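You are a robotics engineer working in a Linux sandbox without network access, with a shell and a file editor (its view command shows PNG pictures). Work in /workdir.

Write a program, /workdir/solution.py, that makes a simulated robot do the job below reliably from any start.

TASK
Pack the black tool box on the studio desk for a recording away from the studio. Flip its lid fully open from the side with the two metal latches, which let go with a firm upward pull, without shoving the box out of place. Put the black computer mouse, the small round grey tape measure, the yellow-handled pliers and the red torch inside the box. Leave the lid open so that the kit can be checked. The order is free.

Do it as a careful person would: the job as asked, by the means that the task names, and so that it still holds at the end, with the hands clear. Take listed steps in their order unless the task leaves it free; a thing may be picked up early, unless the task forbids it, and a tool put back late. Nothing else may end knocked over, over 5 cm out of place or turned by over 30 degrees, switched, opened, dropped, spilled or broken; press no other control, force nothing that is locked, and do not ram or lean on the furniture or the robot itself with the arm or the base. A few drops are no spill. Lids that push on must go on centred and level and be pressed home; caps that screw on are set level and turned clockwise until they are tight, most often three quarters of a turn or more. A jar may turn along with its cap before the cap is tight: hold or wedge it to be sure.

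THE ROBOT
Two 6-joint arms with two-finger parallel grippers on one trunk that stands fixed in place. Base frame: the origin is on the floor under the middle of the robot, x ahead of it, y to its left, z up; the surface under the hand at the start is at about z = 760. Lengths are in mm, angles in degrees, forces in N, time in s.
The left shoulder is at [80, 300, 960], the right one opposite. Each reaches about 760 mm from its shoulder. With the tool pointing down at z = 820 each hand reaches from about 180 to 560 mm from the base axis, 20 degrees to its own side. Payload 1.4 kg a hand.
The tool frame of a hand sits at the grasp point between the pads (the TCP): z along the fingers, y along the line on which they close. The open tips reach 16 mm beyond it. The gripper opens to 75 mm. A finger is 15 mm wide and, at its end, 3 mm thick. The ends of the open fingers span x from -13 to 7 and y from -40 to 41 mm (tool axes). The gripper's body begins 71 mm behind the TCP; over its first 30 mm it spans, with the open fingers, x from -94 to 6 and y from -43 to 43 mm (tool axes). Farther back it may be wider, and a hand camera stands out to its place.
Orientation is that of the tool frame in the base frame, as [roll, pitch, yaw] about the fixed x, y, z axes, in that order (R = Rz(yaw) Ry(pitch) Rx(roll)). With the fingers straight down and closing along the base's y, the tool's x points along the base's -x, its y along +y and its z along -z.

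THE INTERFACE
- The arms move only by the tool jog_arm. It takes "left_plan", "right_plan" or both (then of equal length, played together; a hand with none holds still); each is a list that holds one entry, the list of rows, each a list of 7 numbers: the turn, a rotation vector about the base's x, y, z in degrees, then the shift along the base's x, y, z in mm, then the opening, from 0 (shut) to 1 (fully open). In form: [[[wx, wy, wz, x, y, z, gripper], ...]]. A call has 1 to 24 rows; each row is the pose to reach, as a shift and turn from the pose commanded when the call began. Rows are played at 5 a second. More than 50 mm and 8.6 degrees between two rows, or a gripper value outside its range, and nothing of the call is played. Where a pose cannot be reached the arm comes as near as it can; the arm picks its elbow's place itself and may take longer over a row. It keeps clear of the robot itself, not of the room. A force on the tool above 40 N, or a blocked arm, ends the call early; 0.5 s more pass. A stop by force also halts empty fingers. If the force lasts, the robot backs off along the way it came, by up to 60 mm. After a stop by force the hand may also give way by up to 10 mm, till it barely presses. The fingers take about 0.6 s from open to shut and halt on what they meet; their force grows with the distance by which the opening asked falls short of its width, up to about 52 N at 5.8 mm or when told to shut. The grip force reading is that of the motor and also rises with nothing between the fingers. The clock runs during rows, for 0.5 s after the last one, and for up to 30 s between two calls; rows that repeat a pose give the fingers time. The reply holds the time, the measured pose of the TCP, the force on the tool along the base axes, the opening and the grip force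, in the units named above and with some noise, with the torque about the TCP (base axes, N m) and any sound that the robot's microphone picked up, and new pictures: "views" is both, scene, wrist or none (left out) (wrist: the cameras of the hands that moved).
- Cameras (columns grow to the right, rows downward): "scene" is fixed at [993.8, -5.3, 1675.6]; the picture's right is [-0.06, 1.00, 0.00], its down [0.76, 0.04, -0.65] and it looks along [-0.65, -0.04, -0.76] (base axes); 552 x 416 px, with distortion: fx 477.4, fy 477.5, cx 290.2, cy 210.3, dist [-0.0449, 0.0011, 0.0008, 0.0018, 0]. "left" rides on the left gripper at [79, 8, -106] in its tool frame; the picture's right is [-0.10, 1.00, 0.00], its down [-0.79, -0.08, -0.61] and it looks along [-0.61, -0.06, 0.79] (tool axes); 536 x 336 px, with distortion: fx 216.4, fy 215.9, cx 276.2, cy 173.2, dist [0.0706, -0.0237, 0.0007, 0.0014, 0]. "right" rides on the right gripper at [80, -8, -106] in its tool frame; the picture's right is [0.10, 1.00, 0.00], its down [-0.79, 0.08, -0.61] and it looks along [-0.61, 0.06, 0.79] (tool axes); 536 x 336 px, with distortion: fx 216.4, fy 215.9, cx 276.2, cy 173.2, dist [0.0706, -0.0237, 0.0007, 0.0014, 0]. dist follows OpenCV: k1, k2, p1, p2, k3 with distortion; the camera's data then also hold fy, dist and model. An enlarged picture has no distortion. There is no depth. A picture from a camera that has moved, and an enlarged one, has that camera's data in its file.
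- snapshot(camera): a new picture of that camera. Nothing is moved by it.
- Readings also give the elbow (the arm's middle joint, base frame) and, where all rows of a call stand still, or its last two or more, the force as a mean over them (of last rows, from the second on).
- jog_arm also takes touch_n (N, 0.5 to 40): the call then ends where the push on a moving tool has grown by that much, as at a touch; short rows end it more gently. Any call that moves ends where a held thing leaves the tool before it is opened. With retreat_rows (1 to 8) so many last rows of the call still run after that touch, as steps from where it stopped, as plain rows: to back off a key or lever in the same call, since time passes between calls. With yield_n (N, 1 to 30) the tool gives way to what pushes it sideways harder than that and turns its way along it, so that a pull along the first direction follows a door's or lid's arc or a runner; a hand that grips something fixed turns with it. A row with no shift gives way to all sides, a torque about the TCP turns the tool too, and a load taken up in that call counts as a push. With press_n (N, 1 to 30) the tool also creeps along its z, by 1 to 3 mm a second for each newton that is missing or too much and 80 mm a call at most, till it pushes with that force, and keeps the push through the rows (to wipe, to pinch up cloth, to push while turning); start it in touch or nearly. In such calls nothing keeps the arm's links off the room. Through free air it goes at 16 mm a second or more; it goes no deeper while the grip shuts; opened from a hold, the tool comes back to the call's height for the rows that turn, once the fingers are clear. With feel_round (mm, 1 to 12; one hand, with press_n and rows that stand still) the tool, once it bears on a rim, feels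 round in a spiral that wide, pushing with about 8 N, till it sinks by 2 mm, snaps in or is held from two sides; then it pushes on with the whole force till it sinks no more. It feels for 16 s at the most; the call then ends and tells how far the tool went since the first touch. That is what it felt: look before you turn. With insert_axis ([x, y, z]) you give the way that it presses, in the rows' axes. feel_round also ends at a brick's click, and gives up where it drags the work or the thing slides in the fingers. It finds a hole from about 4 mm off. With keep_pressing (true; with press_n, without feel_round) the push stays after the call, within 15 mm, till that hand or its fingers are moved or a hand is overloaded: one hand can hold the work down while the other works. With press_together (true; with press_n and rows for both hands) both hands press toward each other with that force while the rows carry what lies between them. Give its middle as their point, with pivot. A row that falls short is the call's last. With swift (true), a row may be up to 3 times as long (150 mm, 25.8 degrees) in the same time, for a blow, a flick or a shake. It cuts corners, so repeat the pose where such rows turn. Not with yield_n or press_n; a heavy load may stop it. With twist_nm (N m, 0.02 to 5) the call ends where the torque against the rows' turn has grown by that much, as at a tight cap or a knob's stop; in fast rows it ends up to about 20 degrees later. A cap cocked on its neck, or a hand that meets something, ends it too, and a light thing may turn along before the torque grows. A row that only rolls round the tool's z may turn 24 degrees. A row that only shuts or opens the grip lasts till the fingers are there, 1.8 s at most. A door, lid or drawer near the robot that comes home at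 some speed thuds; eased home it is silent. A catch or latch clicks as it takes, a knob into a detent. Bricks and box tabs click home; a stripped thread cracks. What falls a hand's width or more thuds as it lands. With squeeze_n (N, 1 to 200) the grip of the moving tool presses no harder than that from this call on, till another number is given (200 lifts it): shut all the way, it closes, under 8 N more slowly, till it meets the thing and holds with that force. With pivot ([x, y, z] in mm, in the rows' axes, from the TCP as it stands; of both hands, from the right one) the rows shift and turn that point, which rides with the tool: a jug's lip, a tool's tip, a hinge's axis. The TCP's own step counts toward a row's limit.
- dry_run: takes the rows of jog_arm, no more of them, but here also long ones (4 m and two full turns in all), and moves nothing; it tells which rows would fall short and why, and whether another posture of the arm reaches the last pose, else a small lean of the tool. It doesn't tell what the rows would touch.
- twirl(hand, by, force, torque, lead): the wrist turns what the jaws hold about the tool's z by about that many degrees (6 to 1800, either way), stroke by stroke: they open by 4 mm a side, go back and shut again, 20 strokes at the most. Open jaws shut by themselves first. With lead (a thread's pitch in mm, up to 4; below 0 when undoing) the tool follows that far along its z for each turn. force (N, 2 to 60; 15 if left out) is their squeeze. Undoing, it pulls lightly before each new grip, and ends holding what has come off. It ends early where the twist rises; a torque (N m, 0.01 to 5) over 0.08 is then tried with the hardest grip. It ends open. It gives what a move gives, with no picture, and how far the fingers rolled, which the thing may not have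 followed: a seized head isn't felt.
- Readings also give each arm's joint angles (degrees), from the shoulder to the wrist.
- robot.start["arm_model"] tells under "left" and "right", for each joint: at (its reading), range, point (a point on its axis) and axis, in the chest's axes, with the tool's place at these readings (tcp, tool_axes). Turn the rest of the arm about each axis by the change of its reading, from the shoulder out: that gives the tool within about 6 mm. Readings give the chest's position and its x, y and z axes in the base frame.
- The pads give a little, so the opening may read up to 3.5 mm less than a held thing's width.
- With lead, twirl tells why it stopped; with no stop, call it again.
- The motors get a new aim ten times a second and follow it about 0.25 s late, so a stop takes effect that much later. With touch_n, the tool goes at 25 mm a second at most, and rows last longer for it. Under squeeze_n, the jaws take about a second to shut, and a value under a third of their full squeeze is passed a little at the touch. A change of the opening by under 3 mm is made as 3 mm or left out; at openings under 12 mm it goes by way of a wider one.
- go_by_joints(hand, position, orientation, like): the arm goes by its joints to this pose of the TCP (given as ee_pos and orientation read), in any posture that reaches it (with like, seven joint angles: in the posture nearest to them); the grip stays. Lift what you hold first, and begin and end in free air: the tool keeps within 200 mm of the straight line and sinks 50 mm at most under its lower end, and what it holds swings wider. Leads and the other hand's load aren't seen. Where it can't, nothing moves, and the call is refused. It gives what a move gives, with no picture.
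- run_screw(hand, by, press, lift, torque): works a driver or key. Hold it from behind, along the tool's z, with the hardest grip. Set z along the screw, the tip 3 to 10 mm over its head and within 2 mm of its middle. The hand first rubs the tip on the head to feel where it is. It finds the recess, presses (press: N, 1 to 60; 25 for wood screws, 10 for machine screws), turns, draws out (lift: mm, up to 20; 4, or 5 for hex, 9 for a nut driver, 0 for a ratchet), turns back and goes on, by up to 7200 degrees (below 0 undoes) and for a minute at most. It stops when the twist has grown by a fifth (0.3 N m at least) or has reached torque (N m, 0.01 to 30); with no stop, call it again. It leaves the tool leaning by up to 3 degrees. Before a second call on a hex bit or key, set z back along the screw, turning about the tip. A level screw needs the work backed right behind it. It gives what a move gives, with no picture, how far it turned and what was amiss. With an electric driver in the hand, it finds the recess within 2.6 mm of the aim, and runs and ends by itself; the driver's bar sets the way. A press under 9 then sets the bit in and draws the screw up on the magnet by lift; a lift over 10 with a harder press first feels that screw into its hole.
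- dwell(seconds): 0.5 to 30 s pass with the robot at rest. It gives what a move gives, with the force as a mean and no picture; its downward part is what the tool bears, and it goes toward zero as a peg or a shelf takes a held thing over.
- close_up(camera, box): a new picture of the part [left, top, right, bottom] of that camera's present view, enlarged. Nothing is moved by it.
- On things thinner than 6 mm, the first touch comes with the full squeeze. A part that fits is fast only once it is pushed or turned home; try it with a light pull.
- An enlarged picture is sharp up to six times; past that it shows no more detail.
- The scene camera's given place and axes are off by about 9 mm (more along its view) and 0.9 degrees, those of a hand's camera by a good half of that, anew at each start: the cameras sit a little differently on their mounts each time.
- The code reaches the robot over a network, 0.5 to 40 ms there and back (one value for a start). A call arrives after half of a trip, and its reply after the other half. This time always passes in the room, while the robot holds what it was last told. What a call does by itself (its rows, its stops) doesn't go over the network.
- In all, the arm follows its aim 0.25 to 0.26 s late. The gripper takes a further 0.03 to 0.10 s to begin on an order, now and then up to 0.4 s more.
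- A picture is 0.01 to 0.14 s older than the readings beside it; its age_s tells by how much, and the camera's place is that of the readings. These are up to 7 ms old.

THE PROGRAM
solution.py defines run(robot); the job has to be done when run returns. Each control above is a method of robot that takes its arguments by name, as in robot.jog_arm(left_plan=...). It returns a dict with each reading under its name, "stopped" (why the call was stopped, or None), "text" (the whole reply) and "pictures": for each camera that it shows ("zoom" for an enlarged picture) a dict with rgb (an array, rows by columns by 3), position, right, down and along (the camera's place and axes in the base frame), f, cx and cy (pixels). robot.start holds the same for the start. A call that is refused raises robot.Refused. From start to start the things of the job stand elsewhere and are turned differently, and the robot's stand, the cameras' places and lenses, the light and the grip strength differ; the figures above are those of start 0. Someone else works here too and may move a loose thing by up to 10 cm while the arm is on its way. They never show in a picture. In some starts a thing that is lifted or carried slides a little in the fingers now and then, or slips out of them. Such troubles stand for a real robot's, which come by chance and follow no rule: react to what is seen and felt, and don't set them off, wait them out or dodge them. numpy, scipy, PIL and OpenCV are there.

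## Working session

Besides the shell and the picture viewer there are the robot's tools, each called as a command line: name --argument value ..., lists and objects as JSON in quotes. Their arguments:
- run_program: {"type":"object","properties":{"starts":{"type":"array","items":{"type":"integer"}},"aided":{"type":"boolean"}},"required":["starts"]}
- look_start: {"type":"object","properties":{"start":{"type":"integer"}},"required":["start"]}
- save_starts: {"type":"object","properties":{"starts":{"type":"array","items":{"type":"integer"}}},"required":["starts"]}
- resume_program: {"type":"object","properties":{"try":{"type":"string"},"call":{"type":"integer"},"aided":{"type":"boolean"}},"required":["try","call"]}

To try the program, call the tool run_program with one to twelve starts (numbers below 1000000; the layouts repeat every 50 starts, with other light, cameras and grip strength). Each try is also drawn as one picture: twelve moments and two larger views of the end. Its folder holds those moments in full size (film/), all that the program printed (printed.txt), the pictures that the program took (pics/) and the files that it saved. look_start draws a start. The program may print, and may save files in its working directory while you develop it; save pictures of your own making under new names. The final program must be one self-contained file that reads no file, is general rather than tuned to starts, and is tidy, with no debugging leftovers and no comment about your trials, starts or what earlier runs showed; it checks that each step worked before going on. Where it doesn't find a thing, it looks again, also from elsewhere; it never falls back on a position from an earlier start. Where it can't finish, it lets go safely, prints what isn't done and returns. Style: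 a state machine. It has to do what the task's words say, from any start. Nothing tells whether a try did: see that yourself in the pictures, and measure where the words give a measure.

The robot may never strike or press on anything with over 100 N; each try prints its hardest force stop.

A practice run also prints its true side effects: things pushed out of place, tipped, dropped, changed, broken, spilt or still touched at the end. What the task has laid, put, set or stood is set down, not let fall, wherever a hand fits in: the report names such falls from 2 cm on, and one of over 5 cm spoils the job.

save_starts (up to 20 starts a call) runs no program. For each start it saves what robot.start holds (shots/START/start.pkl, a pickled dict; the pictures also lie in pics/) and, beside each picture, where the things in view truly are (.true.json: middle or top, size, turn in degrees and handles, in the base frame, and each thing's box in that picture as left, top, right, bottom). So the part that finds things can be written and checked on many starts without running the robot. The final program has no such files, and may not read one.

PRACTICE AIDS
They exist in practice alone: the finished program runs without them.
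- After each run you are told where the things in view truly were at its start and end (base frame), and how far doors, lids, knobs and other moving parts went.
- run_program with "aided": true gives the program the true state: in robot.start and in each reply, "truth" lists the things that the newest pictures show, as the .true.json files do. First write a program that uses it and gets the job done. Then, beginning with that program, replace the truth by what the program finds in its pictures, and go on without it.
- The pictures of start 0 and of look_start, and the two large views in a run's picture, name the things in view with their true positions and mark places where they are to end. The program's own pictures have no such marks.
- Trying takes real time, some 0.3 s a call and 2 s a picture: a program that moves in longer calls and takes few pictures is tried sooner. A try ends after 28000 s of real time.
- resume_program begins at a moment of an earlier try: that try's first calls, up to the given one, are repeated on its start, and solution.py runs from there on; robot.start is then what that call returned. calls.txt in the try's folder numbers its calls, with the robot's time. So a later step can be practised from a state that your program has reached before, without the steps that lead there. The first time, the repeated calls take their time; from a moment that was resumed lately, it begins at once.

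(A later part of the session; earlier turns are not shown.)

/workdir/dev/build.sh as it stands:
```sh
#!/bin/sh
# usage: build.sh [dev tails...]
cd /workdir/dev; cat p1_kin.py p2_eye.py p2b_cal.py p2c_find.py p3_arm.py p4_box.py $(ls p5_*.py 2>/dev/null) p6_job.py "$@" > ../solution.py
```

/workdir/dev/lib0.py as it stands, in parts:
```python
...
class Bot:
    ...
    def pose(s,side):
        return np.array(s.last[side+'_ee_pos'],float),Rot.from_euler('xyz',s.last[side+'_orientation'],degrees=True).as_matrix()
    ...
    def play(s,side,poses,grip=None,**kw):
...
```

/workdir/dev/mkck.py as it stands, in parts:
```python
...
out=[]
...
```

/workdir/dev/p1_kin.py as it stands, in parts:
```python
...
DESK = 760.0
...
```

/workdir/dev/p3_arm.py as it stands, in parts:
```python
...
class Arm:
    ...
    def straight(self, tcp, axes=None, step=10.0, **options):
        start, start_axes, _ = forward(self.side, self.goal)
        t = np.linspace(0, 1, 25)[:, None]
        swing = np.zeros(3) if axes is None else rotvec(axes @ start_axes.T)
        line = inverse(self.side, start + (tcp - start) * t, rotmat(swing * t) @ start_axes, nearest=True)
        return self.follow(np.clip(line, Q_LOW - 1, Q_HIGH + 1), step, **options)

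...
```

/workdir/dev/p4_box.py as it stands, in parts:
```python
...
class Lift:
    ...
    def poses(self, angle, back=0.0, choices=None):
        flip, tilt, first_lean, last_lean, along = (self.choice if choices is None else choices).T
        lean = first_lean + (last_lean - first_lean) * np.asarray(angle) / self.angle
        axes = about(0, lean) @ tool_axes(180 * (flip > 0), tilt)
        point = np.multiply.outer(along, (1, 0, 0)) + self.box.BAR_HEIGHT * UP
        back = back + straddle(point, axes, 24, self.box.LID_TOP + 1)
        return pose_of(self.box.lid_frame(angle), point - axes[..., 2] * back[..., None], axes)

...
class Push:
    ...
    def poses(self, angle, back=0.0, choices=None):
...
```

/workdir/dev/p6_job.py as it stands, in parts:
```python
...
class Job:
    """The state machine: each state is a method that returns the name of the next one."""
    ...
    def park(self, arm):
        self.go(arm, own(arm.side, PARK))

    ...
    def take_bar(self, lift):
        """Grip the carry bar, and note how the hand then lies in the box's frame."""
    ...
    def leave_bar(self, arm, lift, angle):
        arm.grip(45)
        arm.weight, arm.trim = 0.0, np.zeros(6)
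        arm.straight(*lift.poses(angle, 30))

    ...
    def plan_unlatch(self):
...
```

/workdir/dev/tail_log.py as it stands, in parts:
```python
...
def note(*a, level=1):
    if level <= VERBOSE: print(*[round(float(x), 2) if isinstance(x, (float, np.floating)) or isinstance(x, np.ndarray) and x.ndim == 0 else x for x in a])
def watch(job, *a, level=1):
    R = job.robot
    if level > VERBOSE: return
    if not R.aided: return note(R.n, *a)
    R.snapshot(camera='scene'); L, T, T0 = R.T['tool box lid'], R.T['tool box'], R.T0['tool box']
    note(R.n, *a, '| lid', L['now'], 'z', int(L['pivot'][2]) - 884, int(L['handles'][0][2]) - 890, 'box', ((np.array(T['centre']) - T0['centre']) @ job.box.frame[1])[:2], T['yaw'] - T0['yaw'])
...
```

```bash
cd /workdir; cat dev/p5_things.py; cat dev/p2c_find.py
```

```text
# -------------------------------------------------------------- the things

class Kind:
    """A kind of thing: its look, the score that shows it is there, its bulk and how it is gripped.

    The grip is `width` wide, at `height`, within `along` of the middle, and may lean sideways by `lean`.
    """

    def __init__(self, name, look, sure, balls, width, height, along, lean, weight):
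        self.name, self.look, self.sure, self.balls = name, look, sure, np.array(balls, float)
        self.width, self.height, self.along, self.lean, self.weight = width, height, along, lean, weight
        self.opening, self.near = min(width + 26, OPEN), 0.2

    def fits(self, width):
        return abs(width - self.width) < 12


PLIERS = Kind("pliers", Look(pliers_shape(), "yellow"), 0.52,
              [(x, y, 8, 8) for x in (-78, -50, -22, 6) for y in (-20, 20)] + [(x, 0, 8, 8) for x in (35, 58, 80)],
              46, 8, (-12, 8), 4, 2.0)
TORCH = Kind("torch", Look(torch_shape(), "red"), 0.42,
             [(x, 0, 15 + (x + 70) / 30, 15) for x in (-68, -45, -22, 0, 22)] + [(45, 0, 22, 22), (64, 0, 22, 22)],
             31, 17, (-22, 14), 30, 1.7)
MOUSE = Kind("mouse", Look(mouse_shape(), clear=(78, 54)), 0.38,
             [(x, y, 19, 19) for x in (-37, -12, 12, 37) for y in (-12, 12)], 63, 17, (-10, 6), 8, 1.0)
TAPE = Kind("tape measure", Look(tape_shape(), clear=(58, 40)), 0.34,
            [(x, y, z, 6) for x in (-29, 29) for y in (-10, 10) for z in (6, 61)] + [(x, 0, z, 16) for x in (-17, 17) for z in (17, 50)],
            32, 36, (-4, 4), 12, 1.5)
KINDS = [PLIERS, TORCH, MOUSE, TAPE]
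REGION = (170, -560), (720, 440)


class Thing:
    """A thing of the kit and where it is thought to be."""

    def __init__(self, kind):
        self.kind, self.forms, self.place, self.tries = kind, [kind], None, 0
        self.seen = self.waits = self.held = self.packed = False

    @property
    def frame(self):
        return np.append(self.place[:2], DESK + self.packed * Box.FLOOR), about(2, self.place[2])

    def solids(self):
        return [Balls(pose_of(self.frame, self.kind.balls[:, :3])[0], self.kind.balls[:, 3] + 1)]


def backed(tcp, axes, back, up=0.0):
    """A pose drawn back along the fingers and raised."""
    return tcp - axes[..., 2] * np.asarray(back)[..., None] + up * UP, axes


def comfort(count, checks):
    """A score for the least of several margins; a check is made only on rows that the earlier ones left some hope."""
    margin = np.full(count, 18.0)
    for check in checks:
        rows = np.flatnonzero(margin > -15)
        if len(rows):
            margin[rows] = np.minimum(margin[rows], check(rows))
        margin[margin <= -15] -= 5
    return np.interp(margin, (-400, -12, 0, 4, 12, 18), (-450, -60, -12, 4, 16, 20))


def hand_margin(side, tcp, axes, opening, solids):
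    """The arm's room in mm at poses; the fingertips may come closer to things than the rest, and touch the desk."""
    hand = hand_balls(opening)
    tips = tcp[:, None] + hand[:12, :3] @ np.swapaxes(axes, 1, 2)
    return np.minimum(room_and_gap(side, inverse(side, tcp, axes), hand[12:], solids),
                      gap(tips, hand[:12, 3], [solid for solid in solids if solid is not DESK_TOP]) + 5)


class Reach:
    """Poses (x, y, z in the box; yaw, tilt, lean) in which a hand gets deep into the open box."""

    LOW, HIGH = (-170, -75, 0, -190, -45, -50), (170, 75, 125, 190, 72, 50)

    def __init__(self, box, side, solids):
        def score(x):
            tcp, axes = self.pose(box, x)
            margin = hand_margin(side, tcp, axes, 55, solids + box.solids())
            return 2 * np.minimum(margin, 12) - 0.6 * np.maximum(x[:, 2], 20) - 0.1 * abs(x[:, 5])

        points = RANDOM.uniform(self.LOW, self.HIGH, (120000, 6))
        points = points[joint_room(inverse(side, *self.pose(box, points))) > -1][:6000]
        points = np.vstack([points, self.LOW])
        points = points[peaks(points, score(points), 35, 120)]
        points, values = polish(score, points, (20, 12, 14, 10, 9, 9), 8, 24, self.LOW, self.HIGH)
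        self.points = points[values > values.max() - 22]

    @staticmethod
    def pose(box, x):
        return pose_of(box.frame, x[..., :3])[0], tool_axes(*x[..., 3:].T)


class Move:
    """A way for one hand to take a thing and to set it down elsewhere.

    Its first choices are the grip: which way round, tilt, lean, place along the thing, and the height to look from.
    """

    WAY_OUT = ((0, 0), (22, 0), (22, 45))

    def __init__(self, thing, side, solids):
        self.thing, self.kind, self.side, self.solids = thing, thing.kind, side, solids
        self.low = (-1, -50, -self.kind.lean, self.kind.along[0], 35)
        self.high = (1, 62, self.kind.lean, self.kind.along[1], 90)
        self.choice, self.value, self.anywhere, self.early = None, -np.inf, False, False

    def grip(self, choices):
        """TCP and tool axes in the thing's frame."""
        flip, tilt, lean, along = choices.T[:4]
        axes = tool_axes(180 * (flip > 0), tilt, lean)
        point = np.multiply.outer(along, (1, 0, 0)) + self.kind.height * UP
        return backed(point, axes, straddle(point, axes, self.kind.width + 8, 1.5))

    def hold(self):
        return pose_of(self.thing.frame, *self.grip(self.choice))

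    def load(self, choices):
        """Centres of the held thing's balls in the tool frame."""
        tcp, axes = self.grip(choices)
        return (self.kind.balls[:, :3] - tcp[..., None, :]) @ axes

    def strain(self, choices):
        _, tilt, lean, along, hover = choices.T[:5]
        low, high = self.kind.along
        return ((tilt - 5) / 22) ** 2 + 4 * (lean / self.kind.lean) ** 2 + 8 * ((along - (low + high) / 2) / (high - low)) ** 2 + (90 - hover) / 20

    def pick_checks(self, frame, choices, solids):
        def check(rows, share, opening):
            return hand_margin(self.side, *backed(tcp[rows], axes[rows], share * choices[rows, 4]), opening, solids)

        tcp, axes = pose_of(frame, *self.grip(choices))
        return [functools.partial(check, share=share, opening=self.kind.opening if share < 1 else OPEN) for share in (0, 1, 0.5)]

    def place_checks(self, tcp, axes, load):
        def check(rows, back, up):
            at, turned = backed(tcp[rows], axes[rows], back, up)
            centres = at[:, None] + load[rows] @ np.swapaxes(turned, 1, 2)
            return np.minimum(hand_margin(self.side, at, turned, self.kind.width + 12, self.solids),
                              gap(centres, self.kind.balls[:, 3], hard) + 6)

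        hard = [solid for solid in self.solids if isinstance(solid, Solid) and solid is not DESK_TOP]
        return [functools.partial(check, back=back, up=up) for back, up in self.WAY_OUT]

    def picks(self, choices):
        return [] if self.anywhere else self.pick_checks(self.thing.frame, choices, self.solids)

    def seek(self, targets, low, high, spread):
        """Search all choices, starting from the given targets and from the grips that are within reach."""
        low, high = np.array(self.low + low, float), np.array(self.high + high, float)
        grips = RANDOM.uniform(self.low, self.high, (1500, 5))
        values = comfort(len(grips), self.picks(grips)) - self.strain(grips) / 2
        if values.max() > -45:
            grips = grips[values > values.max() - 16]
            points = np.clip(np.c_[grips[RANDOM.choice(len(grips), len(targets))], targets], low, high)
            spread = np.r_[0.3, 10, 0.3 * self.kind.lean, 6, 12, spread]
            points = points[peaks(points / spread, self.score(points), 3, 16)]
            points = polish(self.score, points, spread, 7, 36, low, high)[0]
            self.choice, self.value = climb(self.score, points, 0.5 * spread, 8, 4, 200, low, high)


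class Packing(Move):
    """Into the open box; its further choices are the hand's pose there."""

    WAY_OUT = ((0, 0), (22, 0), (22, 50), (22, 110))

    def __init__(self, thing, side, solids, box, reach, packed, anywhere=False):
        super().__init__(thing, side, solids + box.solids())
        self.box, self.packed, self.anywhere = box, packed, anywhere
        spread = np.array([14, 10, 8, 7, 7, 6])
        targets = reach.points[RANDOM.choice(len(reach.points), 4000)]
        targets = targets + RANDOM.normal(size=targets.shape) * spread * RANDOM.uniform(0, 1.5, (len(targets), 1))
        self.seek(targets, Reach.LOW, Reach.HIGH, spread)

    def target(self, choices):
        """The hand's pose, raised till the thing clears the box's floor and what lies there, and the thing's fall."""
        (tcp, axes), radii = Reach.pose(self.box, choices[..., 5:]), self.kind.balls[:, 3]
        centres = tcp[..., None, :] + self.load(choices) @ np.swapaxes(axes, -1, -2)
        floor = DESK + self.box.FLOOR
        rise = np.maximum((floor + radii - centres[..., 2]).max(-1), straddle(tcp, axes, self.kind.width + 8, floor) * -axes[..., 2, 2])
        for other in self.packed:
            offsets = other.centres - centres[..., None, :]
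            overlap = (radii[:, None] + other.radii) ** 2 - (offsets[..., :2] ** 2).sum(-1)
            rise = np.maximum(rise, np.where(overlap > 0, offsets[..., 2] + np.sqrt(abs(overlap)), 0).max((-1, -2)))
        return tcp + rise[..., None] * UP, axes, centres[..., 2].mean(-1) + rise - floor - self.kind.balls[:, 2].mean()

    def score(self, choices):
        tcp, axes, fall = self.target(choices)
        load, (origin, turned) = self.load(choices), self.box.frame
        inside = abs((tcp[:, None] + load @ np.swapaxes(axes, 1, 2) - origin) @ turned)[..., :2]
        checks = [lambda rows: (self.box.INSIDE - inside - self.kind.balls[:, 3:]).min((1, 2)) + 9]
        checks += self.place_checks(tcp, axes, load) + self.picks(choices)
        if self.kind is TAPE:
            fall = fall + np.interp(abs(choices[:, 10] - choices[:, 2]), (10, 25), (0, 17))
        cost = np.interp(fall, (0, 15, 34, 44, 200), (0, 6, 17, 32, 400))
        depth = 0.012 * abs(tcp[:, 1] - arm_base(self.side)[1])
        return comfort(len(choices), checks) - self.strain(choices) - cost + depth


class Staging(Move):
    """To a spot on the desk from which a packing move can take it; its further choices are that place."""

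    def __init__(self, thing, side, solids, packing, early=False):
        super().__init__(thing, side, solids)
        self.packing, self.early = packing, early
        low, high = (235, -420, -190), (600, 300, 190)
        self.seek(RANDOM.uniform(low, high, (9000, 3)), low, high, (20, 20, 12))

    def spot(self, choices):
        return np.concatenate([choices[..., 5:7], DESK + 0 * choices[..., 7:]], -1), about(2, choices[..., 7])

    def target(self, choices):
        return (*pose_of(self.spot(choices), *self.grip(choices)), 0.0)

    def score(self, choices):
        (origin, turned), packing = self.spot(choices), self.packing
        centres = origin[:, None] + self.kind.balls[:, :3] @ np.swapaxes(turned, 1, 2)
        others = [solid for solid in packing.solids + self.solids if solid is not DESK_TOP]
        checks = [lambda rows: gap(centres, self.kind.balls[:, 3], others) - 8]
        checks += packing.pick_checks((origin, turned), np.tile(packing.choice, (len(choices), 1)), packing.solids)
        checks += self.place_checks(*self.target(choices)[:2], self.load(choices))
        checks += self.picks(choices)
        return comfort(len(choices), checks) - self.strain(choices) - 0.008 * np.linalg.norm(choices[:, 5:7] - self.thing.place[:2], axis=1)


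# ------------------------------------------------------------------ shapes
# A thing's frame has its origin on the surface under it and x along its length.

def arc(centre, radius, plane, start=0, end=360):
    angle = np.radians(np.linspace(start, end, 25))
    return np.array(centre) + radius * (np.outer(np.cos(angle), np.eye(3)[plane[0]]) + np.outer(np.sin(angle), np.eye(3)[plane[1]]))


def fourfold(*pieces):
    return mirrored(mirrored(np.vstack(pieces), 0), 1)


def mouse_shape():
    core = np.vstack([arc((29, 0, 10), 11, (0, 1), 0, 90), [(5, 10, 17)], arc((-24.3, 0, 16), 13.8, (0, 1), 90, 180)])
    outline = edge(core, lambda p: p * [1, 1, 0] - np.clip(p, [-24.3, 0, 0], [29, 0, 0]), 16, 0, step=8)
    wheel = edge([(17.5, 0, 32.5), (17.5, 3.7, 32.5), (36, 3.7, 29.5), (36, 0, 29.5)], UP, limit=0.3, step=5)
    return mirrored(np.vstack([outline, wheel]), 1)


def tape_shape():
    hub = np.array([0, 0, 33.5])
    rim = edge(arc(hub + [0, 16, 0], 25, (0, 2), -50, 230), lambda p: unit((p - hub) * [1, 0, 1]) + [0, 1, 0], 4.5, 0.5, step=14)
    face = edge(arc(hub + [0, 17.5, 0], 28, (0, 2)), (0, 1, 0), limit=0.25, step=14)
    ends = [edge([hub - [0, 12, 0], hub + [0, 12, 0]], (s, 0, 0), 34.3, 0.3, step=8) for s in (-1, 1)]
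    return np.vstack([mirrored(np.vstack([rim, face]), 1)] + ends)


def torch_shape():
    return mirrored(np.vstack([edge([(-78, 0, 15), (18, 0, 18.5)], (0, 1, 0), 16, 0, step=16),
                               edge([(45, 0, 22), (80, 0, 22)], (0, 1, 0), 22.5, 0, step=12),
                               edge([(-76, 0, 15), (-76, 12, 15)], (-1, 0, 0), 8, 0, step=6),
                               edge([(74, 0, 22), (74, 18, 22)], (1, 0, 0), 10, 0, step=9)]), 1)


def pliers_shape():
    grips = [edge([(-80, 20.5, 8), (-35, 20.7, 8), (12, 15.4, 8)], (0, s, 0), 7.9, 0, step=16) for s in (-1, 1)]
    return mirrored(np.vstack(grips + [edge([(-83.6, 16.5, 8), (-83.6, 24.5, 8)], (-1, 0, 0), 2, 0, step=4),
                                       edge([(16.4, 10.4, 8), (16.4, 19.4, 8)], (1, 0, 0), 2, 0, step=4)]), 1)


# The box's x runs along its hinge, its y from the latches to the hinge.
BODY_EDGES = fourfold(edge([(0, 98.5, 0), (120, 98.5, 0)], (0, 1, 0), step=30),
                      edge([(193.5, 0, 0), (193.5, 80, 0)], (1, 0, 0), step=27),
                      edge([(178, 81.8, 15), (183.3, 87.1, 120)], (1, 1, 0), 16.7, 0.6, step=26),
                      edge([(0, 103.9, 123), (85, 103.9, 123)], (0, 1, 0), step=21),
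                      edge([(150, 103.9, 123), (180, 103.9, 123)], (0, 1, 0), step=30),
                      edge([(198.6, 0, 123), (198.6, 85, 123)], (1, 0, 0), step=21))
LID_EDGES = fourfold(edge([(0, 92.3, 161.7), (175, 92.3, 161.7)], (0, 1, 1), 10.9, 0.6, step=25),
                     edge([(187.7, 0, 161.7), (187.7, 80, 161.7)], (1, 0, 1), 10.9, 0.6, step=20),
                     edge([(99.7, 0, 178.4), (99.7, 55, 178.4)], UP, step=27),
                     edge([(179.7, 0, 178.4), (179.7, 55, 178.4)], UP, step=27),
                     edge([(108, 63.7, 178.4), (170, 63.7, 178.4)], UP, step=21),
                     edge([(0, 5.5, 191.5), (60, 5.5, 191.5)], (0, 1, 0), 5.5, 0.4, step=12))
RIM_EDGES = fourfold(edge([(0, 102.5, 123.5), (180, 102.5, 123.5)], UP, limit=0.2, step=20),
                     edge([(197.5, 0, 123.5), (197.5, 85, 123.5)], UP, limit=0.2, step=14))
OPEN_LID_EDGES = np.vstack([LID_EDGES, RIM_EDGES * np.where(np.arange(11) == 8, -1, 1)])
LATCH_EDGES = mirrored(np.vstack([
    edge([(94, -105.5, 108), (132, -105.5, 108), (132, -105.5, 143), (94, -105.5, 143), (94, -105.5, 108)], (0, -1, 0), step=12),
    edge([(0, -101, 129), (32, -101, 129)], (0, -1, 0.3), step=12),
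    edge([(110, 104.4, 125), (148, 104.4, 125)], (0, 1, 0.3), step=6)]), 0)


# ----------------------------------------------------------------- finding

def frames(places, level=DESK):
    """Origins and axes of places given as (x, y, yaw)."""
    return np.c_[places[:, :2], np.full(len(places), level)], about(2, places[:, 2])


def agreement(shape, channel, sigma, views, origins, axes, screens=(), margin=15):
    """For each pose, how well the views bear the shape out; a few strong edges count less than a whole outline."""
    found, shown = total = np.zeros((2, len(origins), len(shape)), np.float32)
    middles = origins + apply(axes, shape[:, :3].mean(0))
    for view in views:
        seen = np.flatnonzero(view.shows(middles, screens, margin))
        for part in np.split(seen, np.arange(1500, len(seen), 1500)) if len(seen) else ():
            total[:, part] += edge_support(shape, origins[part], axes[part], view, view.field(channel, sigma))
    support = 1 - np.exp(-4 * np.maximum(found / (shown + 0.05), -0.2))
    return (support * np.sqrt(shown)).sum(1) / (np.sqrt(shown).sum(1) + 0.35 * len(shape))


class Look:
    """How a kind of thing shows in pictures; `clear` are the half sizes of an oval of plain desk round it."""

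    def __init__(self, shape, channel="grey", clear=None, step=(9, 9, 15)):
        self.shape, self.channel, self.step = shape, channel, np.array(step, float)
        self.ring = None if clear is None else arc((0, 0, 0), 1, (0, 1))[1::2] * (*clear, 0)

    def clutter(self, views, origins, axes, screens):
        total = np.tile([0.3, 1.0], (len(origins), 1))
        for view in views if self.ring is not None else ():
            seen = np.flatnonzero(view.shows(origins + 20 * UP, screens))
            for part in np.split(seen, np.arange(9000, len(seen), 9000)) if len(seen) else ():
                pixels = view.pixels(origins[part, None] + self.ring @ np.swapaxes(axes[part], 1, 2))
                total[part] += cv2.remap(view.busy, pixels, None, cv2.INTER_LINEAR).sum(1)
        return np.maximum(total[:, 0] / total[:, 1] - 0.3, 0)

    def score(self, views, places, sigma, screens=(), level=DESK, tidy=0.6):
        poses = frames(places, level)
        value = agreement(self.shape[::1 + (sigma > 2)], self.channel, sigma, views, *poses, screens)
        return value - tidy * self.clutter(views, *poses, screens) if tidy else value

    def refine(self, views, places, screens=(), level=DESK, keep=8):
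        """The best distinct places (x, y, yaw) near the given ones, with their scores, best first."""
        for sigma, spread, count in ((1.2, 0.6 * self.step, 3 * keep), (0.6, 2.0, keep)):
            places = polish(lambda x: self.score(views, x, sigma, screens, level, 0), places, spread, 5, 40)[0]
            values = self.score(views, places, sigma, screens, level)
            best = np.argsort(-values)[:count] if sigma > 1 else peaks(places[:, :2], values, 40, count)
            places, values = places[best], values[best]
        return list(zip(places, values))

    def adjust(self, views, place):
        """The best place very near a known one, and its score."""
        bounds = place - (14, 14, 4), place + (14, 14, 4)
        for sigma, spread in ((1.2, (7, 7, 2)), (0.6, (2, 2, 1))):
            place = climb(lambda x: self.score(views, x, sigma, tidy=0), place[None], spread, 5, 6, 100, *bounds)[0]
        return place, self.score(views, place[None], 0.6)[0]

    def locate(self, views, low, high, screens=(), level=DESK, tries=60, allowed=None):
        """The best places between two corners that lie outside the screens."""
        places = grid(*map(np.arange, (*low, 0), (*np.add(high, 1), 180), self.step))
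        places = places[allowed(places)] if allowed else places
        for screen in screens:
            places = places[screen.distance(frames(places, level + 10)[0]) > 10]
        if not len(places):
            return [(np.zeros(3), -1.0)]
        values = self.score(views, places, 2.5, screens, level, 0.4)
        places = places[peaks(places[:, :2], values, 3 * self.step[0], tries)]
        reverse = 2 * apply(about(2, places[:, 2]), self.shape[:, :3].mean(0) * (1, 1, 0)) + (0, 0, 180)
        return self.refine(views, np.vstack([places, places + reverse]), screens, level)


def round_shape(rings, walls):
    """An upright vessel from its rings (height, radius) and straight walls (from, to, radius)."""
    return np.vstack([edge(arc((0, 0, z), r, (0, 1)), UP, limit=-2, step=14) for z, r in rings]
                     + [edge([(0, 0, a), (0, 0, b)], (s, 0, 0), r, -1, step=14) for a, b, r in walls for s in (-1, 1)])


BOX_LOOK = Look(np.vstack([BODY_EDGES, LID_EDGES]), step=(14, 14, 5))
CUP_LOOK = Look(round_shape([(92, 38)], [(8, 88, 38)]), step=(7, 7, 180))
BOTTLE_LOOK = Look(round_shape([(212, 15)], [(10, 150, 32), (195, 212, 15)]), step=(7, 7, 180))
```

```bash
cd /workdir; ls runs | tail -12; cat runs/042_start16/printed.txt | head -80; cat dev/t57.py
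```

```text
032_start19
033_start16
034_start19
035_start19
036_start16
037_start16
038_start34
038_start7
039_start7
040_start7
041_start7
042_start16
== 48 unlatch t 85
lift left 18 [  0.5 -10.8   7.9  32.2  -1.1] 15 Flick [ -1.3  -2.9   8.9 -89.1] 7
  seat 27.9 [-1.1 -1.7 -2. ] 1.55
  seat 22.4 [-1.8 -0.5 -3.5] 3.06
  seat 22.0 [-1.8 -0.4 -3.6] 3.17
bar left 22.0 miss [-1.8 -0.4 -3.6]
  pull 13 rise 5 22.0
  pull 17 rise 6 22.0
  pull 21 rise 8 22.0
  pull 13 rise 5 22.0
72 ready [ 0.   0.  35.1] [-0.7 -0.7 -1.4] [ 0.  -0.1  0.4] | lid 0.1 z 28 28 box [-3.  -1.1] 0.0
  call 73 STOP row 3 (right hand): the arm was blocked (forearm on the other arm)
74 blow 0 width 17.2 | lid 35.3 z 1 122 box [ -1.4 -25. ] 2.0
  pull 13 rise 69 13.2
89 set back [11.  -3.7  0.7] latched True | lid 2.4 z 1 9 box [  1.5 -38. ] 3.0
box fit [-18.8   5.1   3.1] 0.02 0.23 0.22
box fit [-51.2   2.9   1.5] 4.0 0.38 0.21
== 99 choose t 174
pliers Packing right [  1.   -6.6   0.4  -1.2  90.   32.1 -16.5   0.4 -78.   -6.6   1.9] 23.47 fall 0.52
== 100 choose t 174
torch Staging right [   0.2   21.3   11.3  -22.    64.   397.9 -251.   -93.1] -1.93 fall 0.0
== 101 choose t 174
mouse Packing right [ -0.2  -4.3   1.6   2.4  90.   37.8 -23.3  21.3 -74.3  -4.1   1.6] 18.52 fall 0.17
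== 102 choose t 174
tape measure Packing left [  0.4   1.6  -5.4   1.5  90.   74.6  21.8  17.3  73.7   1.6 -11. ] 18.44 fall 0.85
== 103 choose t 174
== 104 unlatch t 174
lift left 18 [  0.9 -11.3   6.6  26.1  -2.8] 16 Flick [ -0.2   4.6  15.9 -86.6] 2
  seat 27.9 [-3.3 -2.4 -4.8] 3.84
  seat 25.3 [-3.8 -2.4 -6.6] 5.48
  seat 22.0 [-4.1 -1.1 -6.3] 5.32
bar left 22.0 miss [-4.1 -1.1 -6.3]
  pull 13 rise 5 22.2
  call 125 STOP row 2 (left hand): the held thing left the tool
128 set back [-3.7 -1.4 -0.6] latched True | lid 2.4 z 1 9 box [  8.5 -40.7] 2.0
box fit [21.3 14.   6.2] 80.67 0.23 0.23
box fit [-35.2  -5.4   2.4] 3.05 0.45 0.23
== 138 choose t 312
== 139 unlatch t 312
lift left 18 [-0.9 24.7  6.  26.6 -1.5] 15 Flick [  1.7   4.6  15.7 -86.7] 2
  seat 27.9 [-0.6  0.1 -1.8] 1.4
  seat 22.4 [-0.9 -2.3 -3.5] 2.62
  seat 22.0 [-0.8 -2.3 -3.4] 2.57
bar left 22.0 miss [-0.8 -2.3 -3.4]
  pull 13 rise 5 22.0
169 ready [ 0.   0.  55.4] [ 2.9  7.6 25.4] [-0.4 -0.2  0.2] | lid 35.0 z 1 121 box [ -2.8 -54.2] 1.0
171 blow 2 width 19.1 | lid 28.8 z 1 102 box [ -2.8 -54.2] 1.0
  pull 13 rise 31 20.9
196 set back [-4.9 -2.5 -2.4] latched False | lid 11.8 z 1 44 box [  5.7 -25.7] -3.0
box fit [-20.4   9.1  -0.5] 3.13 0.18 0.16
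box fit [-21.7  87.1  -3.9] 106.45 0.26 0.26
box fit [12.6 -6.  -0.9] 0.0 0.29 0.24
unlatch: the box is not where it was
== 216 recover t 451
box fit [-8.5  4.7  1. ] 4.0 0.2 0.09
box fit [41.  61.1  1.4] 106.62 0.25 0.2
box fit [-8.5  1.   0.4] 4.0 0.3 0.23
recover: the box is not where it was
== 231 recover t 487
box fit [-15.2  25.   -2.3] 4.0 0.11 0.05
box fit [67.1 69.5 26.7] 3.86 0.23 0.18
box fit [ 33.2 -14.2  10.9] 2.55 0.31 0.18
== 248 choose t 536
from off import *
run,a,b,base=sys.argv[1],int(sys.argv[2]),int(sys.argv[3]),int(sys.argv[4])
s,log=pickle.load(open('../runs/%s/log.pkl'%run,'rb'))
job=mkjob(int(run.split('start')[1])); B=job.box.frame[1]; O=job.box.frame[0]
for i,(n,k,r) in enumerate(log):
    c=i+1+base
    if a<=c<=b and n=='jog_arm':
        print(c,*['%s n%d ask%s at%s F%s w%.0f'%(side[0],len(k[side+'_plan'][0]),(np.array(k[side+'_plan'][0][-1][3:6])@B).round().astype(int),((np.array(r[side+'_ee_pos'])-O)@B).round().astype(int),(np.array(r[side+'_force'])@B).round().astype(int),r[side+'_gripper_width']) for side in SIDES if side+'_plan' in k],'STOP' if r['stopped'] else '')
```

```bash
cd /workdir/dev; export OMP_NUM_THREADS=1 OPENBLAS_NUM_THREADS=1; sed -n 215,228p p6_job.py; python3 t57.py 042_start16 55 78 48; echo; python3 t57.py 042_start16 146 172 48; python3 mkck.py 042_start16; python3 mkck.py 041_start7; cat mkck.py
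```

```text
        """Draw the box back to its own place by the bar, and let the hand go slack; False if the grip is lost."""
        if arm.width < BAR_LOST or self.move_bar(arm, lift, 0) is None:
            return False
        arm.trim = np.zeros(6)
        arm.play([arm.q] * 2)
        return True

    def plan_unlatch(self):
        plans = []
        for (side, arm), style in itertools.product(self.arms.items(), (Flick, Knock)):
            lift = max((Lift(self.box, side, angle, self.room(), style.LEAN, BOX_WEIGHT * (style.HANG > 0)) for angle in (18, 8)),
                       key=lambda lift: min(lift.value, 5) + 0.4 * lift.angle)
            if lift.value > -15:
                holder = arm.solids(lift.posture(0)) + arm.solids(lift.posture(lift.angle))
55 l n1 ask[ 0  0 -2] at[ -4  -5 229] F[ 2 11  2] w45 
56 l n1 ask[-1  0  4] at[ -5  -5 233] F[-1 -3 -3] w45 
57 l n9 ask[  5   5 -34] at[  1  -2 206] F[2 7 4] w45 
58 l n3 ask[ -4  -4 -13] at[  0  -2 204] F[-3 -6  0] w28 
59 l n5 ask[ -6  -6 -17] at[ -1  -1 202] F[-2 -3  4] w22 
60 l n3 ask[0 0 0] at[ -1  -1 202] F[-1 -3  5] w22 
61 l n4 ask[21 23 89] at[  0   0 207] F[ -3  -8 -15] w22 
62 l n3 ask[ 4  2 19] at[  1   0 208] F[ -3  -6 -16] w22 
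63 l n3 ask[ 4  1 20] at[  2   1 210] F[  0   1 -15] w22 
64 l n3 ask[ -8  -4 -39] at[  1   0 207] F[ -2  -3 -12] w22 
65 l n1 ask[-11  -9 -43] at[  1   0 205] F[-1 -4 -4] w22 
66 l n2 ask[ 2  0 -1] at[  1   0 204] F[ -4 -10  -6] w22 
67 r n1 ask[0 0 4] at[   1 -158  134] F[-4  0  1] w0 
68 l n12 ask[ 9  6 97] at[ -3  -3 233] F[ -2  -6 -19] w22 
69 l n2 ask[1 1 4] at[ -2  -1 237] F[  4  11 -10] w22 
70 r n7 ask[ -5  37 -26] at[  -3 -121  114] F[ 3 -2  2] w0 
71 r n1 ask[ 0  1 -2] at[  -3 -120  112] F[ 5 -2  2] w0 
73 l n3 ask[-13  -6 -92] at[ -3  31 262] F[-2 -7 -4] w17 r n3 ask[  3 -40 108] at[  -2 -109  238] F[ 2  0 -1] w0 STOP
75 r n4 ask[  3 -50 -18] at[   0 -158  216] F[-4  1  0] w0 
76 l n12 ask[  6 -28 -41] at[ -1  25 258] F[-3  3  9] w17 
77 l n2 ask[  0 -18  -1] at[ -1  20 256] F[-2  5  8] w17 
78 l n2 ask[  1 -13   3] at[ -1  16 255] F[-3  6  5] w17 

146 l n3 ask[ -3  -4 -11] at[  8 -38 207] F[0 1 4] w28 
147 l n5 ask[ -4  -6 -15] at[  8 -40 206] F[-2 -4  5] w22 
148 l n3 ask[0 0 0] at[  8 -40 206] F[-2 -2  6] w22 
149 l n4 ask[15 22 74] at[  7 -39 210] F[ 1  5 -6] w22 
150 l n24 ask[-16  27 -32] at[  4 -24 212] F[ -1 -11  -5] w22 
151 l n2 ask[-1  2 -1] at[  3 -21 212] F[3 4 2] w22 
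152 l n2 ask[-3 15  1] at[  5  -7 210] F[5 9 5] w22 
153 l n2 ask[-5  5  0] at[  4  -3 210] F[7 9 4] w22 
154 l n2 ask[-4  3  0] at[  2  -3 207] F[7 7 3] w22 
155 l n2 ask[-2  3  0] at[  1   0 210] F[  0 -11  -5] w22 
156 l n2 ask[ 16 -28  -1] at[  3  -3 210] F[ 4 11  5] w22 
157 r n3 ask[-7 38  0] at[  10 -158  136] F[ 6 -3  3] w0 
158 l n15 ask[ 2  0 80] at[ -1  16 262] F[ 3 11 -5] w18 
159 l n2 ask[ -1 -13 -21] at[ -2  10 261] F[ 4 15 -2] w18 
160 l n2 ask[ 2 -4  4] at[ -1   7 262] F[ 3 11 -1] w18 
161 l n2 ask[ 2 -2  5] at[ -2   4 263] F[ 2 13 -2] w18 
162 l n2 ask[ 2 -1 -1] at[ -2   4 263] F[ 2 12 -2] w18 
163 l n2 ask[ 2 -1 -1] at[ -2  -1 263] F[ 2 11 -1] w18 
164 l n2 ask[ 1  1 -7] at[ -2  -1 262] F[-2 -2 -8] w18 
165 l n2 ask[ 1  1 -7] at[ -2  -1 263] F[-3  2 -5] w18 
166 l n2 ask[ 0  1 -6] at[ -2  -1 262] F[0 8 3] w18 
167 r n9 ask[-7 37 -2] at[   2 -121  135] F[ 7 -3  3] w0 
168 r n1 ask[-1  0 -1] at[   0 -120  134] F[ 5 -1  2] w0 
170 l n3 ask[-16  15 -48] at[  1 -13 250] F[-7 -2 16] w19 r n3 ask[  4 -40 150] at[   1 -112  200] F[ 4 -2  2] w0 
172 r n2 ask[ -1   0 -23] at[  -3 -110  184] F[-1 -1  3] w0 
042_start16 [(0, 48, 'unlatch'), (1, 99, 'choose'), (2, 100, 'choose'), (3, 101, 'choose'), (4, 102, 'choose'), (5, 103, 'choose'), (6, 104, 'unlatch'), (7, 138, 'choose'), (8, 139, 'unlatch'), (9, 216, 'recover'), (10, 231, 'recover'), (11, 248, 'choose'), (12, 249, 'open_lid')]
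041_start7 [(0, 48, 'experiment'), (1, 111, 'done')]
# usage: mkck.py RUN | RUN:INDEX ... -> dev/state.py ; prints the calls to resume from
import sys,pickle,zlib,base64
out=[]
for a in sys.argv[1:]:
    run,*i=a.split(':'); ck=pickle.load(open('/workdir/runs/'+run+'/ckpt.pkl','rb'))
    if not i: print(run,[(i,c[0],c[1]) for i,c in enumerate(ck)]); continue
    n,s,b,*t=ck[int(i[0])]; t=t[0] if t else pickle.load(open('/workdir/runs/'+run+'/log.pkl','rb'))[1][n-1][2]['t']
    out.append((t,base64.b85encode(zlib.compress(b)).decode(),n)); print('resume',run,'call',n,s,t)
if out: open('/workdir/dev/state.py','w').write('\nSTATES=%r\n'%out)
```

```bash
cd /workdir/dev; cat > x11.py <<'EOF'

def experiment(self):
    R = self.robot; R.snapshot(camera='scene'); T = R.T['tool box']
    if R.base in (99,):
        self.box.place[:2] += (np.array(T['centre']) - R.T0['tool box']['centre'])[:2] - (self.box.place - self.home)[:2]
    self.box.angle = 1.0
    self.home = self.box.place.copy()
    lift, blow = self.plan_unlatch()
    note("lift", lift.side, lift.angle, lift.choice, round(lift.value), type(blow).__name__)
    self.park(self.arms[lift.side].other)
    for squeeze, pull, steps in ((200, 14, 6), (25, 14, 4), (16, 12, 4), (25, 17, 3)):
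        arm = self.take_bar(lift)
        arm.squeeze = squeeze; out = []
        for _ in range(steps):
            arm.goal, arm.trim, arm.weight = arm.q, np.zeros(6), pull
            arm.play([arm.goal] * 3)
            out.append(round(arm.pose[0][2] - DESK - lift.held[0][2]))
            if out[-1] > 28: break
        watch(self, squeeze, pull, out, arm.width)
        arm.weight = 0.0
        arm.straight(*lift.poses(2), step=8)
        self.leave_bar(arm, lift, 0)
    watch(self, 'end')
    return 'done'
Job.experiment = experiment
EOF
python3 mkck.py 042_start16:1 032_start16:1 038_start7:6 041_start7:1; echo "VERBOSE=1; BEGIN='experiment'" >> state.py; ./build.sh state.py tail_log.py x11.py
```

```text
resume 042_start16 call 99 choose 179.3
resume 032_start16 call 48 unlatch 85.2
resume 038_start7 call 48 unlatch 85.2
resume 041_start7 call 111 done 156.5
```

resume_program --try "042_start16" --call 99 --aided true

```text
start 16: the program ran to its end; ended at 957 s after 331 calls; force stops 0; side effects: tool box was pushed out of place; picture: runs/043_start16/film.png
truly, at the start (base frame, mm): tool box lid middle [521.0, 53.0, 927.0], turned to -0.0 degrees (shut 0.0, open 105.0); computer mouse middle [575.0, -288.0, 779.0], turned -112.0 degrees; tool box middle [522.0, 53.0, 821.0], turned -93.0 degrees; tape measure middle [283.0, 50.0, 793.0], turned 47.0 degrees; pliers middle [321.0, -333.0, 768.0], turned 122.0 degrees; torch middle [298.0, -154.0, 782.0], turned -164.0 degrees; tumbler middle [540.0, -460.0, 806.0], turned -90.0 degrees; notepad middle [430.0, 480.0, 764.0], turned -90.0 degrees; mug middle [570.0, -580.0, 807.0], turned -30.0 degrees; controller stop key middle [720.0, -302.0, 794.0], slid to -0.0 (shut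 0.0, open 3.0); controller undo key middle [720.0, -336.0, 794.0], slid to -0.0 (shut 0.0, open 3.0); controller play key middle [720.0, -268.0, 794.0], slid to -0.0 (shut 0.0, open 3.0); controller bounce key middle [720.0, -370.0, 794.0], slid to -0.0 (shut 0.0, open 3.0); controller record key middle [720.0, -234.0, 794.0], slid to -0.0 (shut 0.0, open 3.0); controller arm key middle [720.0, -200.0, 794.0], slid to -0.0 (shut 0.0, open 3.0); water bottle middle [640.0, 440.0, 866.0], turned -90.0 degrees
truly, at the end (base frame, mm): tool box lid middle [613.0, -132.0, 927.0], turned to -0.0 degrees (shut 0.0, open 105.0); computer mouse middle [600.0, -375.0, 779.0], turned -94.0 degrees; tool box middle [614.0, -133.0, 822.0], turned -117.0 degrees; tape measure middle [259.0, 38.0, 793.0], turned 48.0 degrees; pliers middle [321.0, -333.0, 768.0], turned 122.0 degrees; torch middle [249.0, -157.0, 782.0], turned -146.0 degrees; lid middle [640.0, 440.0, 970.0], turned -90.0 degrees; notepad middle [430.0, 480.0, 764.0], turned -90.0 degrees; water bottle middle [640.0, 440.0, 866.0], turned -90.0 degrees
truly, parts that move: tool box lid turns from 0 (shut) to 105 (open) degrees: -0 at the start, -0 to 31.6 on the way, -0 at the end; controller stop key slides from 0 (shut) to 3 (open) mm: -0 at the start, -0 to -0 on the way, -0 at the end; controller undo key slides from 0 (shut) to 3 (open) mm: -0 at the start, -0 to -0 on the way, -0 at the end; controller play key slides from 0 (shut) to 3 (open) mm: -0 at the start, -0 to -0 on the way, -0 at the end; controller bounce key slides from 0 (shut) to 3 (open) mm: -0 at the start, -0 to -0 on the way, -0 at the end; controller record key slides from 0 (shut) to 3 (open) mm: -0 at the start, -0 to -0 on the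 way, -0 at the end; controller arm key slides from 0 (shut) to 3 (open) mm: -0 at the start, -0 to -0 on the way, -0 at the end; interface monitor knob turns from 0 (shut) to 270 (open) degrees: 67.5 at the start, 67.5 to 67.5 on the way, 67.5 at the end
 7.9  26.6  -9.4] 15 Flick [ -1.1   5.3  15.7 -86.6] 2
  call 155 heard: click
unlatch: the carry bar is not in the hand
== 156 recover t 347
box fit [12.  -2.7 -2.8] 0.0 0.43 0.13
== 168 unlatch t 372
lift right 18 [ 0.3 39.9 -1.4 27.5 11.4] 12 Flick [ 2.5 21.   6.3 96.8] 6
bar right 22.0 miss [1.6 4.9 0.5]
210 blow 1 width 21.8 | lid -0.0 z 1 1 box [ 26.4 -13.9] -23.0
  call 233 STOP row 5 (right hand): the held thing left the tool
241 set back [-25.1 -13.4 -35.8] latched True | lid -0.0 z 1 1 box [19.3 -8.4] -37.0
box fit [ 1.4 -3.3 -2.6] 0.4 0.38 0.18
== 248 unlatch t 520
lift right 18 [  1.   35.8 -21.3  14.1  14.6] 11 Flick [ -0.7 -33.1   1.2 -98.7] 11
bar right 21.8 miss [ 3.9 -0.  -0.5]
290 blow 3 width 22.0 | lid 0.1 z 11 0 box [ 42.  -31.1] 1.0
315 set back [-78.9 -43.2   0.1] latched False | lid -0.0 z 1 1 box [ 42.8 -77.7] 3.0
box fit [-2.  -8.8  1.2] 0.0 0.26 0.09
box fit [-1.9 -9.6  0.9] 1.01 0.33 0.29
box fit [ 52.9 -18.   -0.2] 108.0 0.32 0.31
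unlatch: the box is not where it was
== 330 recover t 657
box fit [ -3.3 -13.9   2.3] 1.65 0.22 0.07
box fit [ -1.4 -19.1   1. ] 1.21 0.33 0.18
== 341 open_lid t 679
lift left 20 [-0.9 31.9  5.9 21.5 -1.4] 15 (array([-17.4,  13.3,   1.5,   3.2,  -7.4,  22.8, -90.1]), 22)
  call 353 STOP row 15 (left hand): the arm was blocked (hand on something outside)
open_lid: the left arm met something on its way
== 353 recover t 718
box fit [25.   0.3 -6.6] 97.92 0.13 0.07
box fit [  7.1 -75.6 -14.7] 82.09 0.18 0.17
box fit [-18.4 -20.9 -29.6] 107.86 0.2 0.18
recover: the box is not where it was
== 372 recover t 768
box fit [24.7 -6.7 -3.4] 108.0 0.09 0.08
box fit [ 110.  -101.6   -8.9] 2.17 0.17 0.16
box fit [ 110.  -109.1  -14.8] 4.0 0.16 0.15
recover: the box is not where it was
== 386 recover t 812
box fit [  9.4 -11.5  -6.9] 98.4 0.11 0.07
box fit [-16.2 -78.3 -12.1] 107.42 0.2 0.17
box fit [  0.3 -12.4 -36.7] 107.52 0.17 0.17
recover: the box is not where it was
== 402 recover t 864
box fit [25.   4.3 -7.3] 94.5 0.12 0.04
box fit [ 110.  -102.3  -13. ] 2.26 0.21 0.18
box fit [ 110.  -103.2  -12.3] 1.33 0.19 0.18
recover: the box is not where it was
== 416 recover t 909
box fit [ 25.  -22.6  -6.9] 94.63 0.17 0.11
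box fit [ 107.2 -104.    -6. ] 4.0 0.2 0.19
box fit [ -6.2 -17.7 -33.2] 108.0 0.22 0.2
recover: the box is not where it was
== 430 recover t 950
Not done: the pliers is not in the box; the torch is not in the box; the mouse is not in the box; the tape measure is not in the box; the lid is not open.
```

```bash
cd /workdir; head -24 runs/043_start16/printed.txt | cut -c1-200; cd dev;  python3 t57.py 043_start16 148 156 99
```

```text
== 99 experiment t 179
lift left 18 [  0.9 -11.1   7.8  32.1  -3.1] 15 Flick
bar left 22.2 miss [-2.1  0.4 -0.6]
114 200 14 [18, 45] 20.9 | lid 22.1 z 8 80 box [ 12.7 -27.2] 1.0
experiment: the carry bar is not in the hand
== 126 recover t 226
box fit [  5.6 -10.6  -1. ] 94.95 0.22 0.2
box fit [-45.1 -22.1  -0.3] 2.58 0.52 0.18
pliers Packing right [  0.2  23.4  -0.3  -2.   90.   -6.6 -16.4  21.4  75.5  23.5  -0.3] 23.53 fall 0.08
torch Packing right [  1.   23.1  18.  -21.8  90.  -21.7  29.1   2.7 118.5  22.5 -19.2] -3.71 fall 0.3
mouse Packing right [ -0.3  -4.5   3.7  -4.6  90.   24.8 -16.3   0.3 -65.3  -4.5   4. ] 15.54 fall 0.08
tape measure Packing left [  0.5   1.3  -6.2   1.2  90.   93.4 -20.7  16.1  69.2   1.2  -8.3] 19.04 fall 0.4
== 143 unlatch t 244
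lift left 18 [  0.3 -13.6   7.9  26.6  -9.4] 15 Flick [ -1.1   5.3  15.7 -86.6] 2
  call 155 heard: click
unlatch: the carry bar is not in the hand
== 156 recover t 347
box fit [12.  -2.7 -2.8] 0.0 0.43 0.13
== 168 unlatch t 372
lift right 18 [ 0.3 39.9 -1.4 27.5 11.4] 12 Flick [ 2.5 21.   6.3 96.8] 6
bar right 22.0 miss [1.6 4.9 0.5]
210 blow 1 width 21.8 | lid -0.0 z 1 1 box [ 26.4 -13.9] -23.0
  call 233 STOP row 5 (right hand): the held thing left the tool
241 set back [-25.1 -13.4 -35.8] latched True | lid -0.0 z 1 1 box [19.3 -8.4] -37.0
148 l n20 ask[367 195 -96] at[-168 -136  233] F[1 0 1] w45 
149 l n2 ask[ 24 -18 -24] at[-146 -152  211] F[1 3 2] w45 
150 l n1 ask[-2  0 -1] at[-146 -153  209] F[ 0 -1  0] w45 
151 l n1 ask[0 1 0] at[-146 -153  208] F[-1  0  0] w45 
152 l n1 ask[0 0 0] at[-146 -153  208] F[0 0 0] w45 
153 l n5 ask[  7   6 -26] at[-140 -139  199] F[-2 -2  6] w45 
154 l n3 ask[ -5  -5 -12] at[-141 -137  200] F[-1 -4 10] w29 
155 l n5 ask[ -7  -7 -15] at[-142 -137  195] F[-2 -6 10] w24 
156 l n3 ask[0 0 0] at[-140 -138  200] F[-1 -7 14] w0 
```

```bash
cd /workdir/dev; python3 t57.py 043_start16 100 147 99 | cut -c1-100; ls ../runs/043_start16/film | head -20
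```

```text
101 r n24 ask[298 -37 -61] at[ 441 -156  367] F[-2  3  2] w75 
102 r n10 ask[ 60 -59 -12] at[ 502 -217  353] F[1 3 4] w75 
103 l n18 ask[  79  210 -139] at[  6 -22 268] F[-2 -8 -4] w45 
104 l n1 ask[-13  14 -27] at[ -7  -9 242] F[2 2 1] w45 
105 l n1 ask[-6  7 -6] at[-12  -3 239] F[ 0 -3  0] w45 
106 l n1 ask[-2  1  0] at[-15  -2 235] F[-1 -7 -2] w45 
107 l n1 ask[2 0 5] at[-14   0 240] F[1 3 1] w45 
108 l n8 ask[  7   5 -30] at[ -9   4 211] F[0 8 5] w45 
109 l n3 ask[ -4  -5 -13] at[ -9   4 209] F[1 2 4] w28 
110 l n5 ask[ -6  -7 -17] at[-10   4 207] F[1 5 9] w28 
111 l n3 ask[0 0 0] at[-10   6 208] F[0 4 8] w22 
112 l n5 ask[ 42   6 125] at[  2  -4 226] F[  0   6 -11] w22 
113 l n3 ask[ 12 -11  20] at[ 12  -3 254] F[ -1   6 -11] w21 
115 l n5 ask[-29  -1 -83] at[ 12   7 256] F[-3 -7 -4] w18 
116 l n3 ask[0 0 0] at[  9 -15 237] F[1 2 1] w45 
117 l n5 ask[-4 -8 26] at[  7 -21 267] F[2 3 2] w45 
118 l n1 ask[0 0 0] at[  7 -21 267] F[ 0 -2 -1] w45 
119 l n1 ask[-15  14 -25] at[ -8  -9 248] F[-2 -8 -2] w45 
120 l n1 ask[ -4   7 -10] at[-12  -3 236] F[0 0 1] w45 
121 l n1 ask[-1  1  3] at[-14  -1 237] F[ 0 -2  0] w45 
122 l n1 ask[1 1 3] at[-14   1 237] F[3 3 2] w45 
123 l n8 ask[  8   4 -29] at[ -9   5 210] F[0 7 5] w45 
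124 l n3 ask[ -4  -5 -13] at[-11   4 207] F[ 0 -2  2] w28 
125 l n5 ask[ -6  -7 -17] at[-12  -2 203] F[-3 -9  2] w0 
126 l n3 ask[0 0 0] at[-12  -2 203] F[-3 -4  4] w0 
127 l n3 ask[0 0 0] at[-11   0 207] F[0 0 0] w13 
128 l n7 ask[ 18 -21  99] at[  1 -26 271] F[ 0 -4 -2] w13 
129 l n24 ask[   2 -198   48] at[  40 -133  277] F[1 5 1] w75 
130 l n11 ask[ 17 -52  50] at[  39 -134  277] F[2 4 2] w75 
132 r n9 ask[-293   92   17] at[ 212 -129  371] F[1 0 0] w75 
134 l n6 ask[-81  53  48] at[  38 -133  277] F[3 4 2] w75 
136 r n16 ask[-28  97  51] at[182 -30 425] F[ 2 -3 -3] w75 
144 l n24 ask[-212   -4  -51] at[-165 -136  233] F[0 3 2] w75 
145 l n12 ask[-71 -33  -8] at[-167 -136  233] F[1 2 2] w75 
146 r n24 ask[ -67 -142 -161] at[ 113 -170  264] F[-3  0  1] w0 
147 r n7 ask[-92 -25 -97] at[  22 -195  169] F[ 0 -1  2] w0 
00_84s.png
01_115s.png
02_144s.png
03_179s.png
04_223s.png
05_314s.png
06_372s.png
07_448s.png
08_537s.png
09_634s.png
10_791s.png
11_957s.png
```

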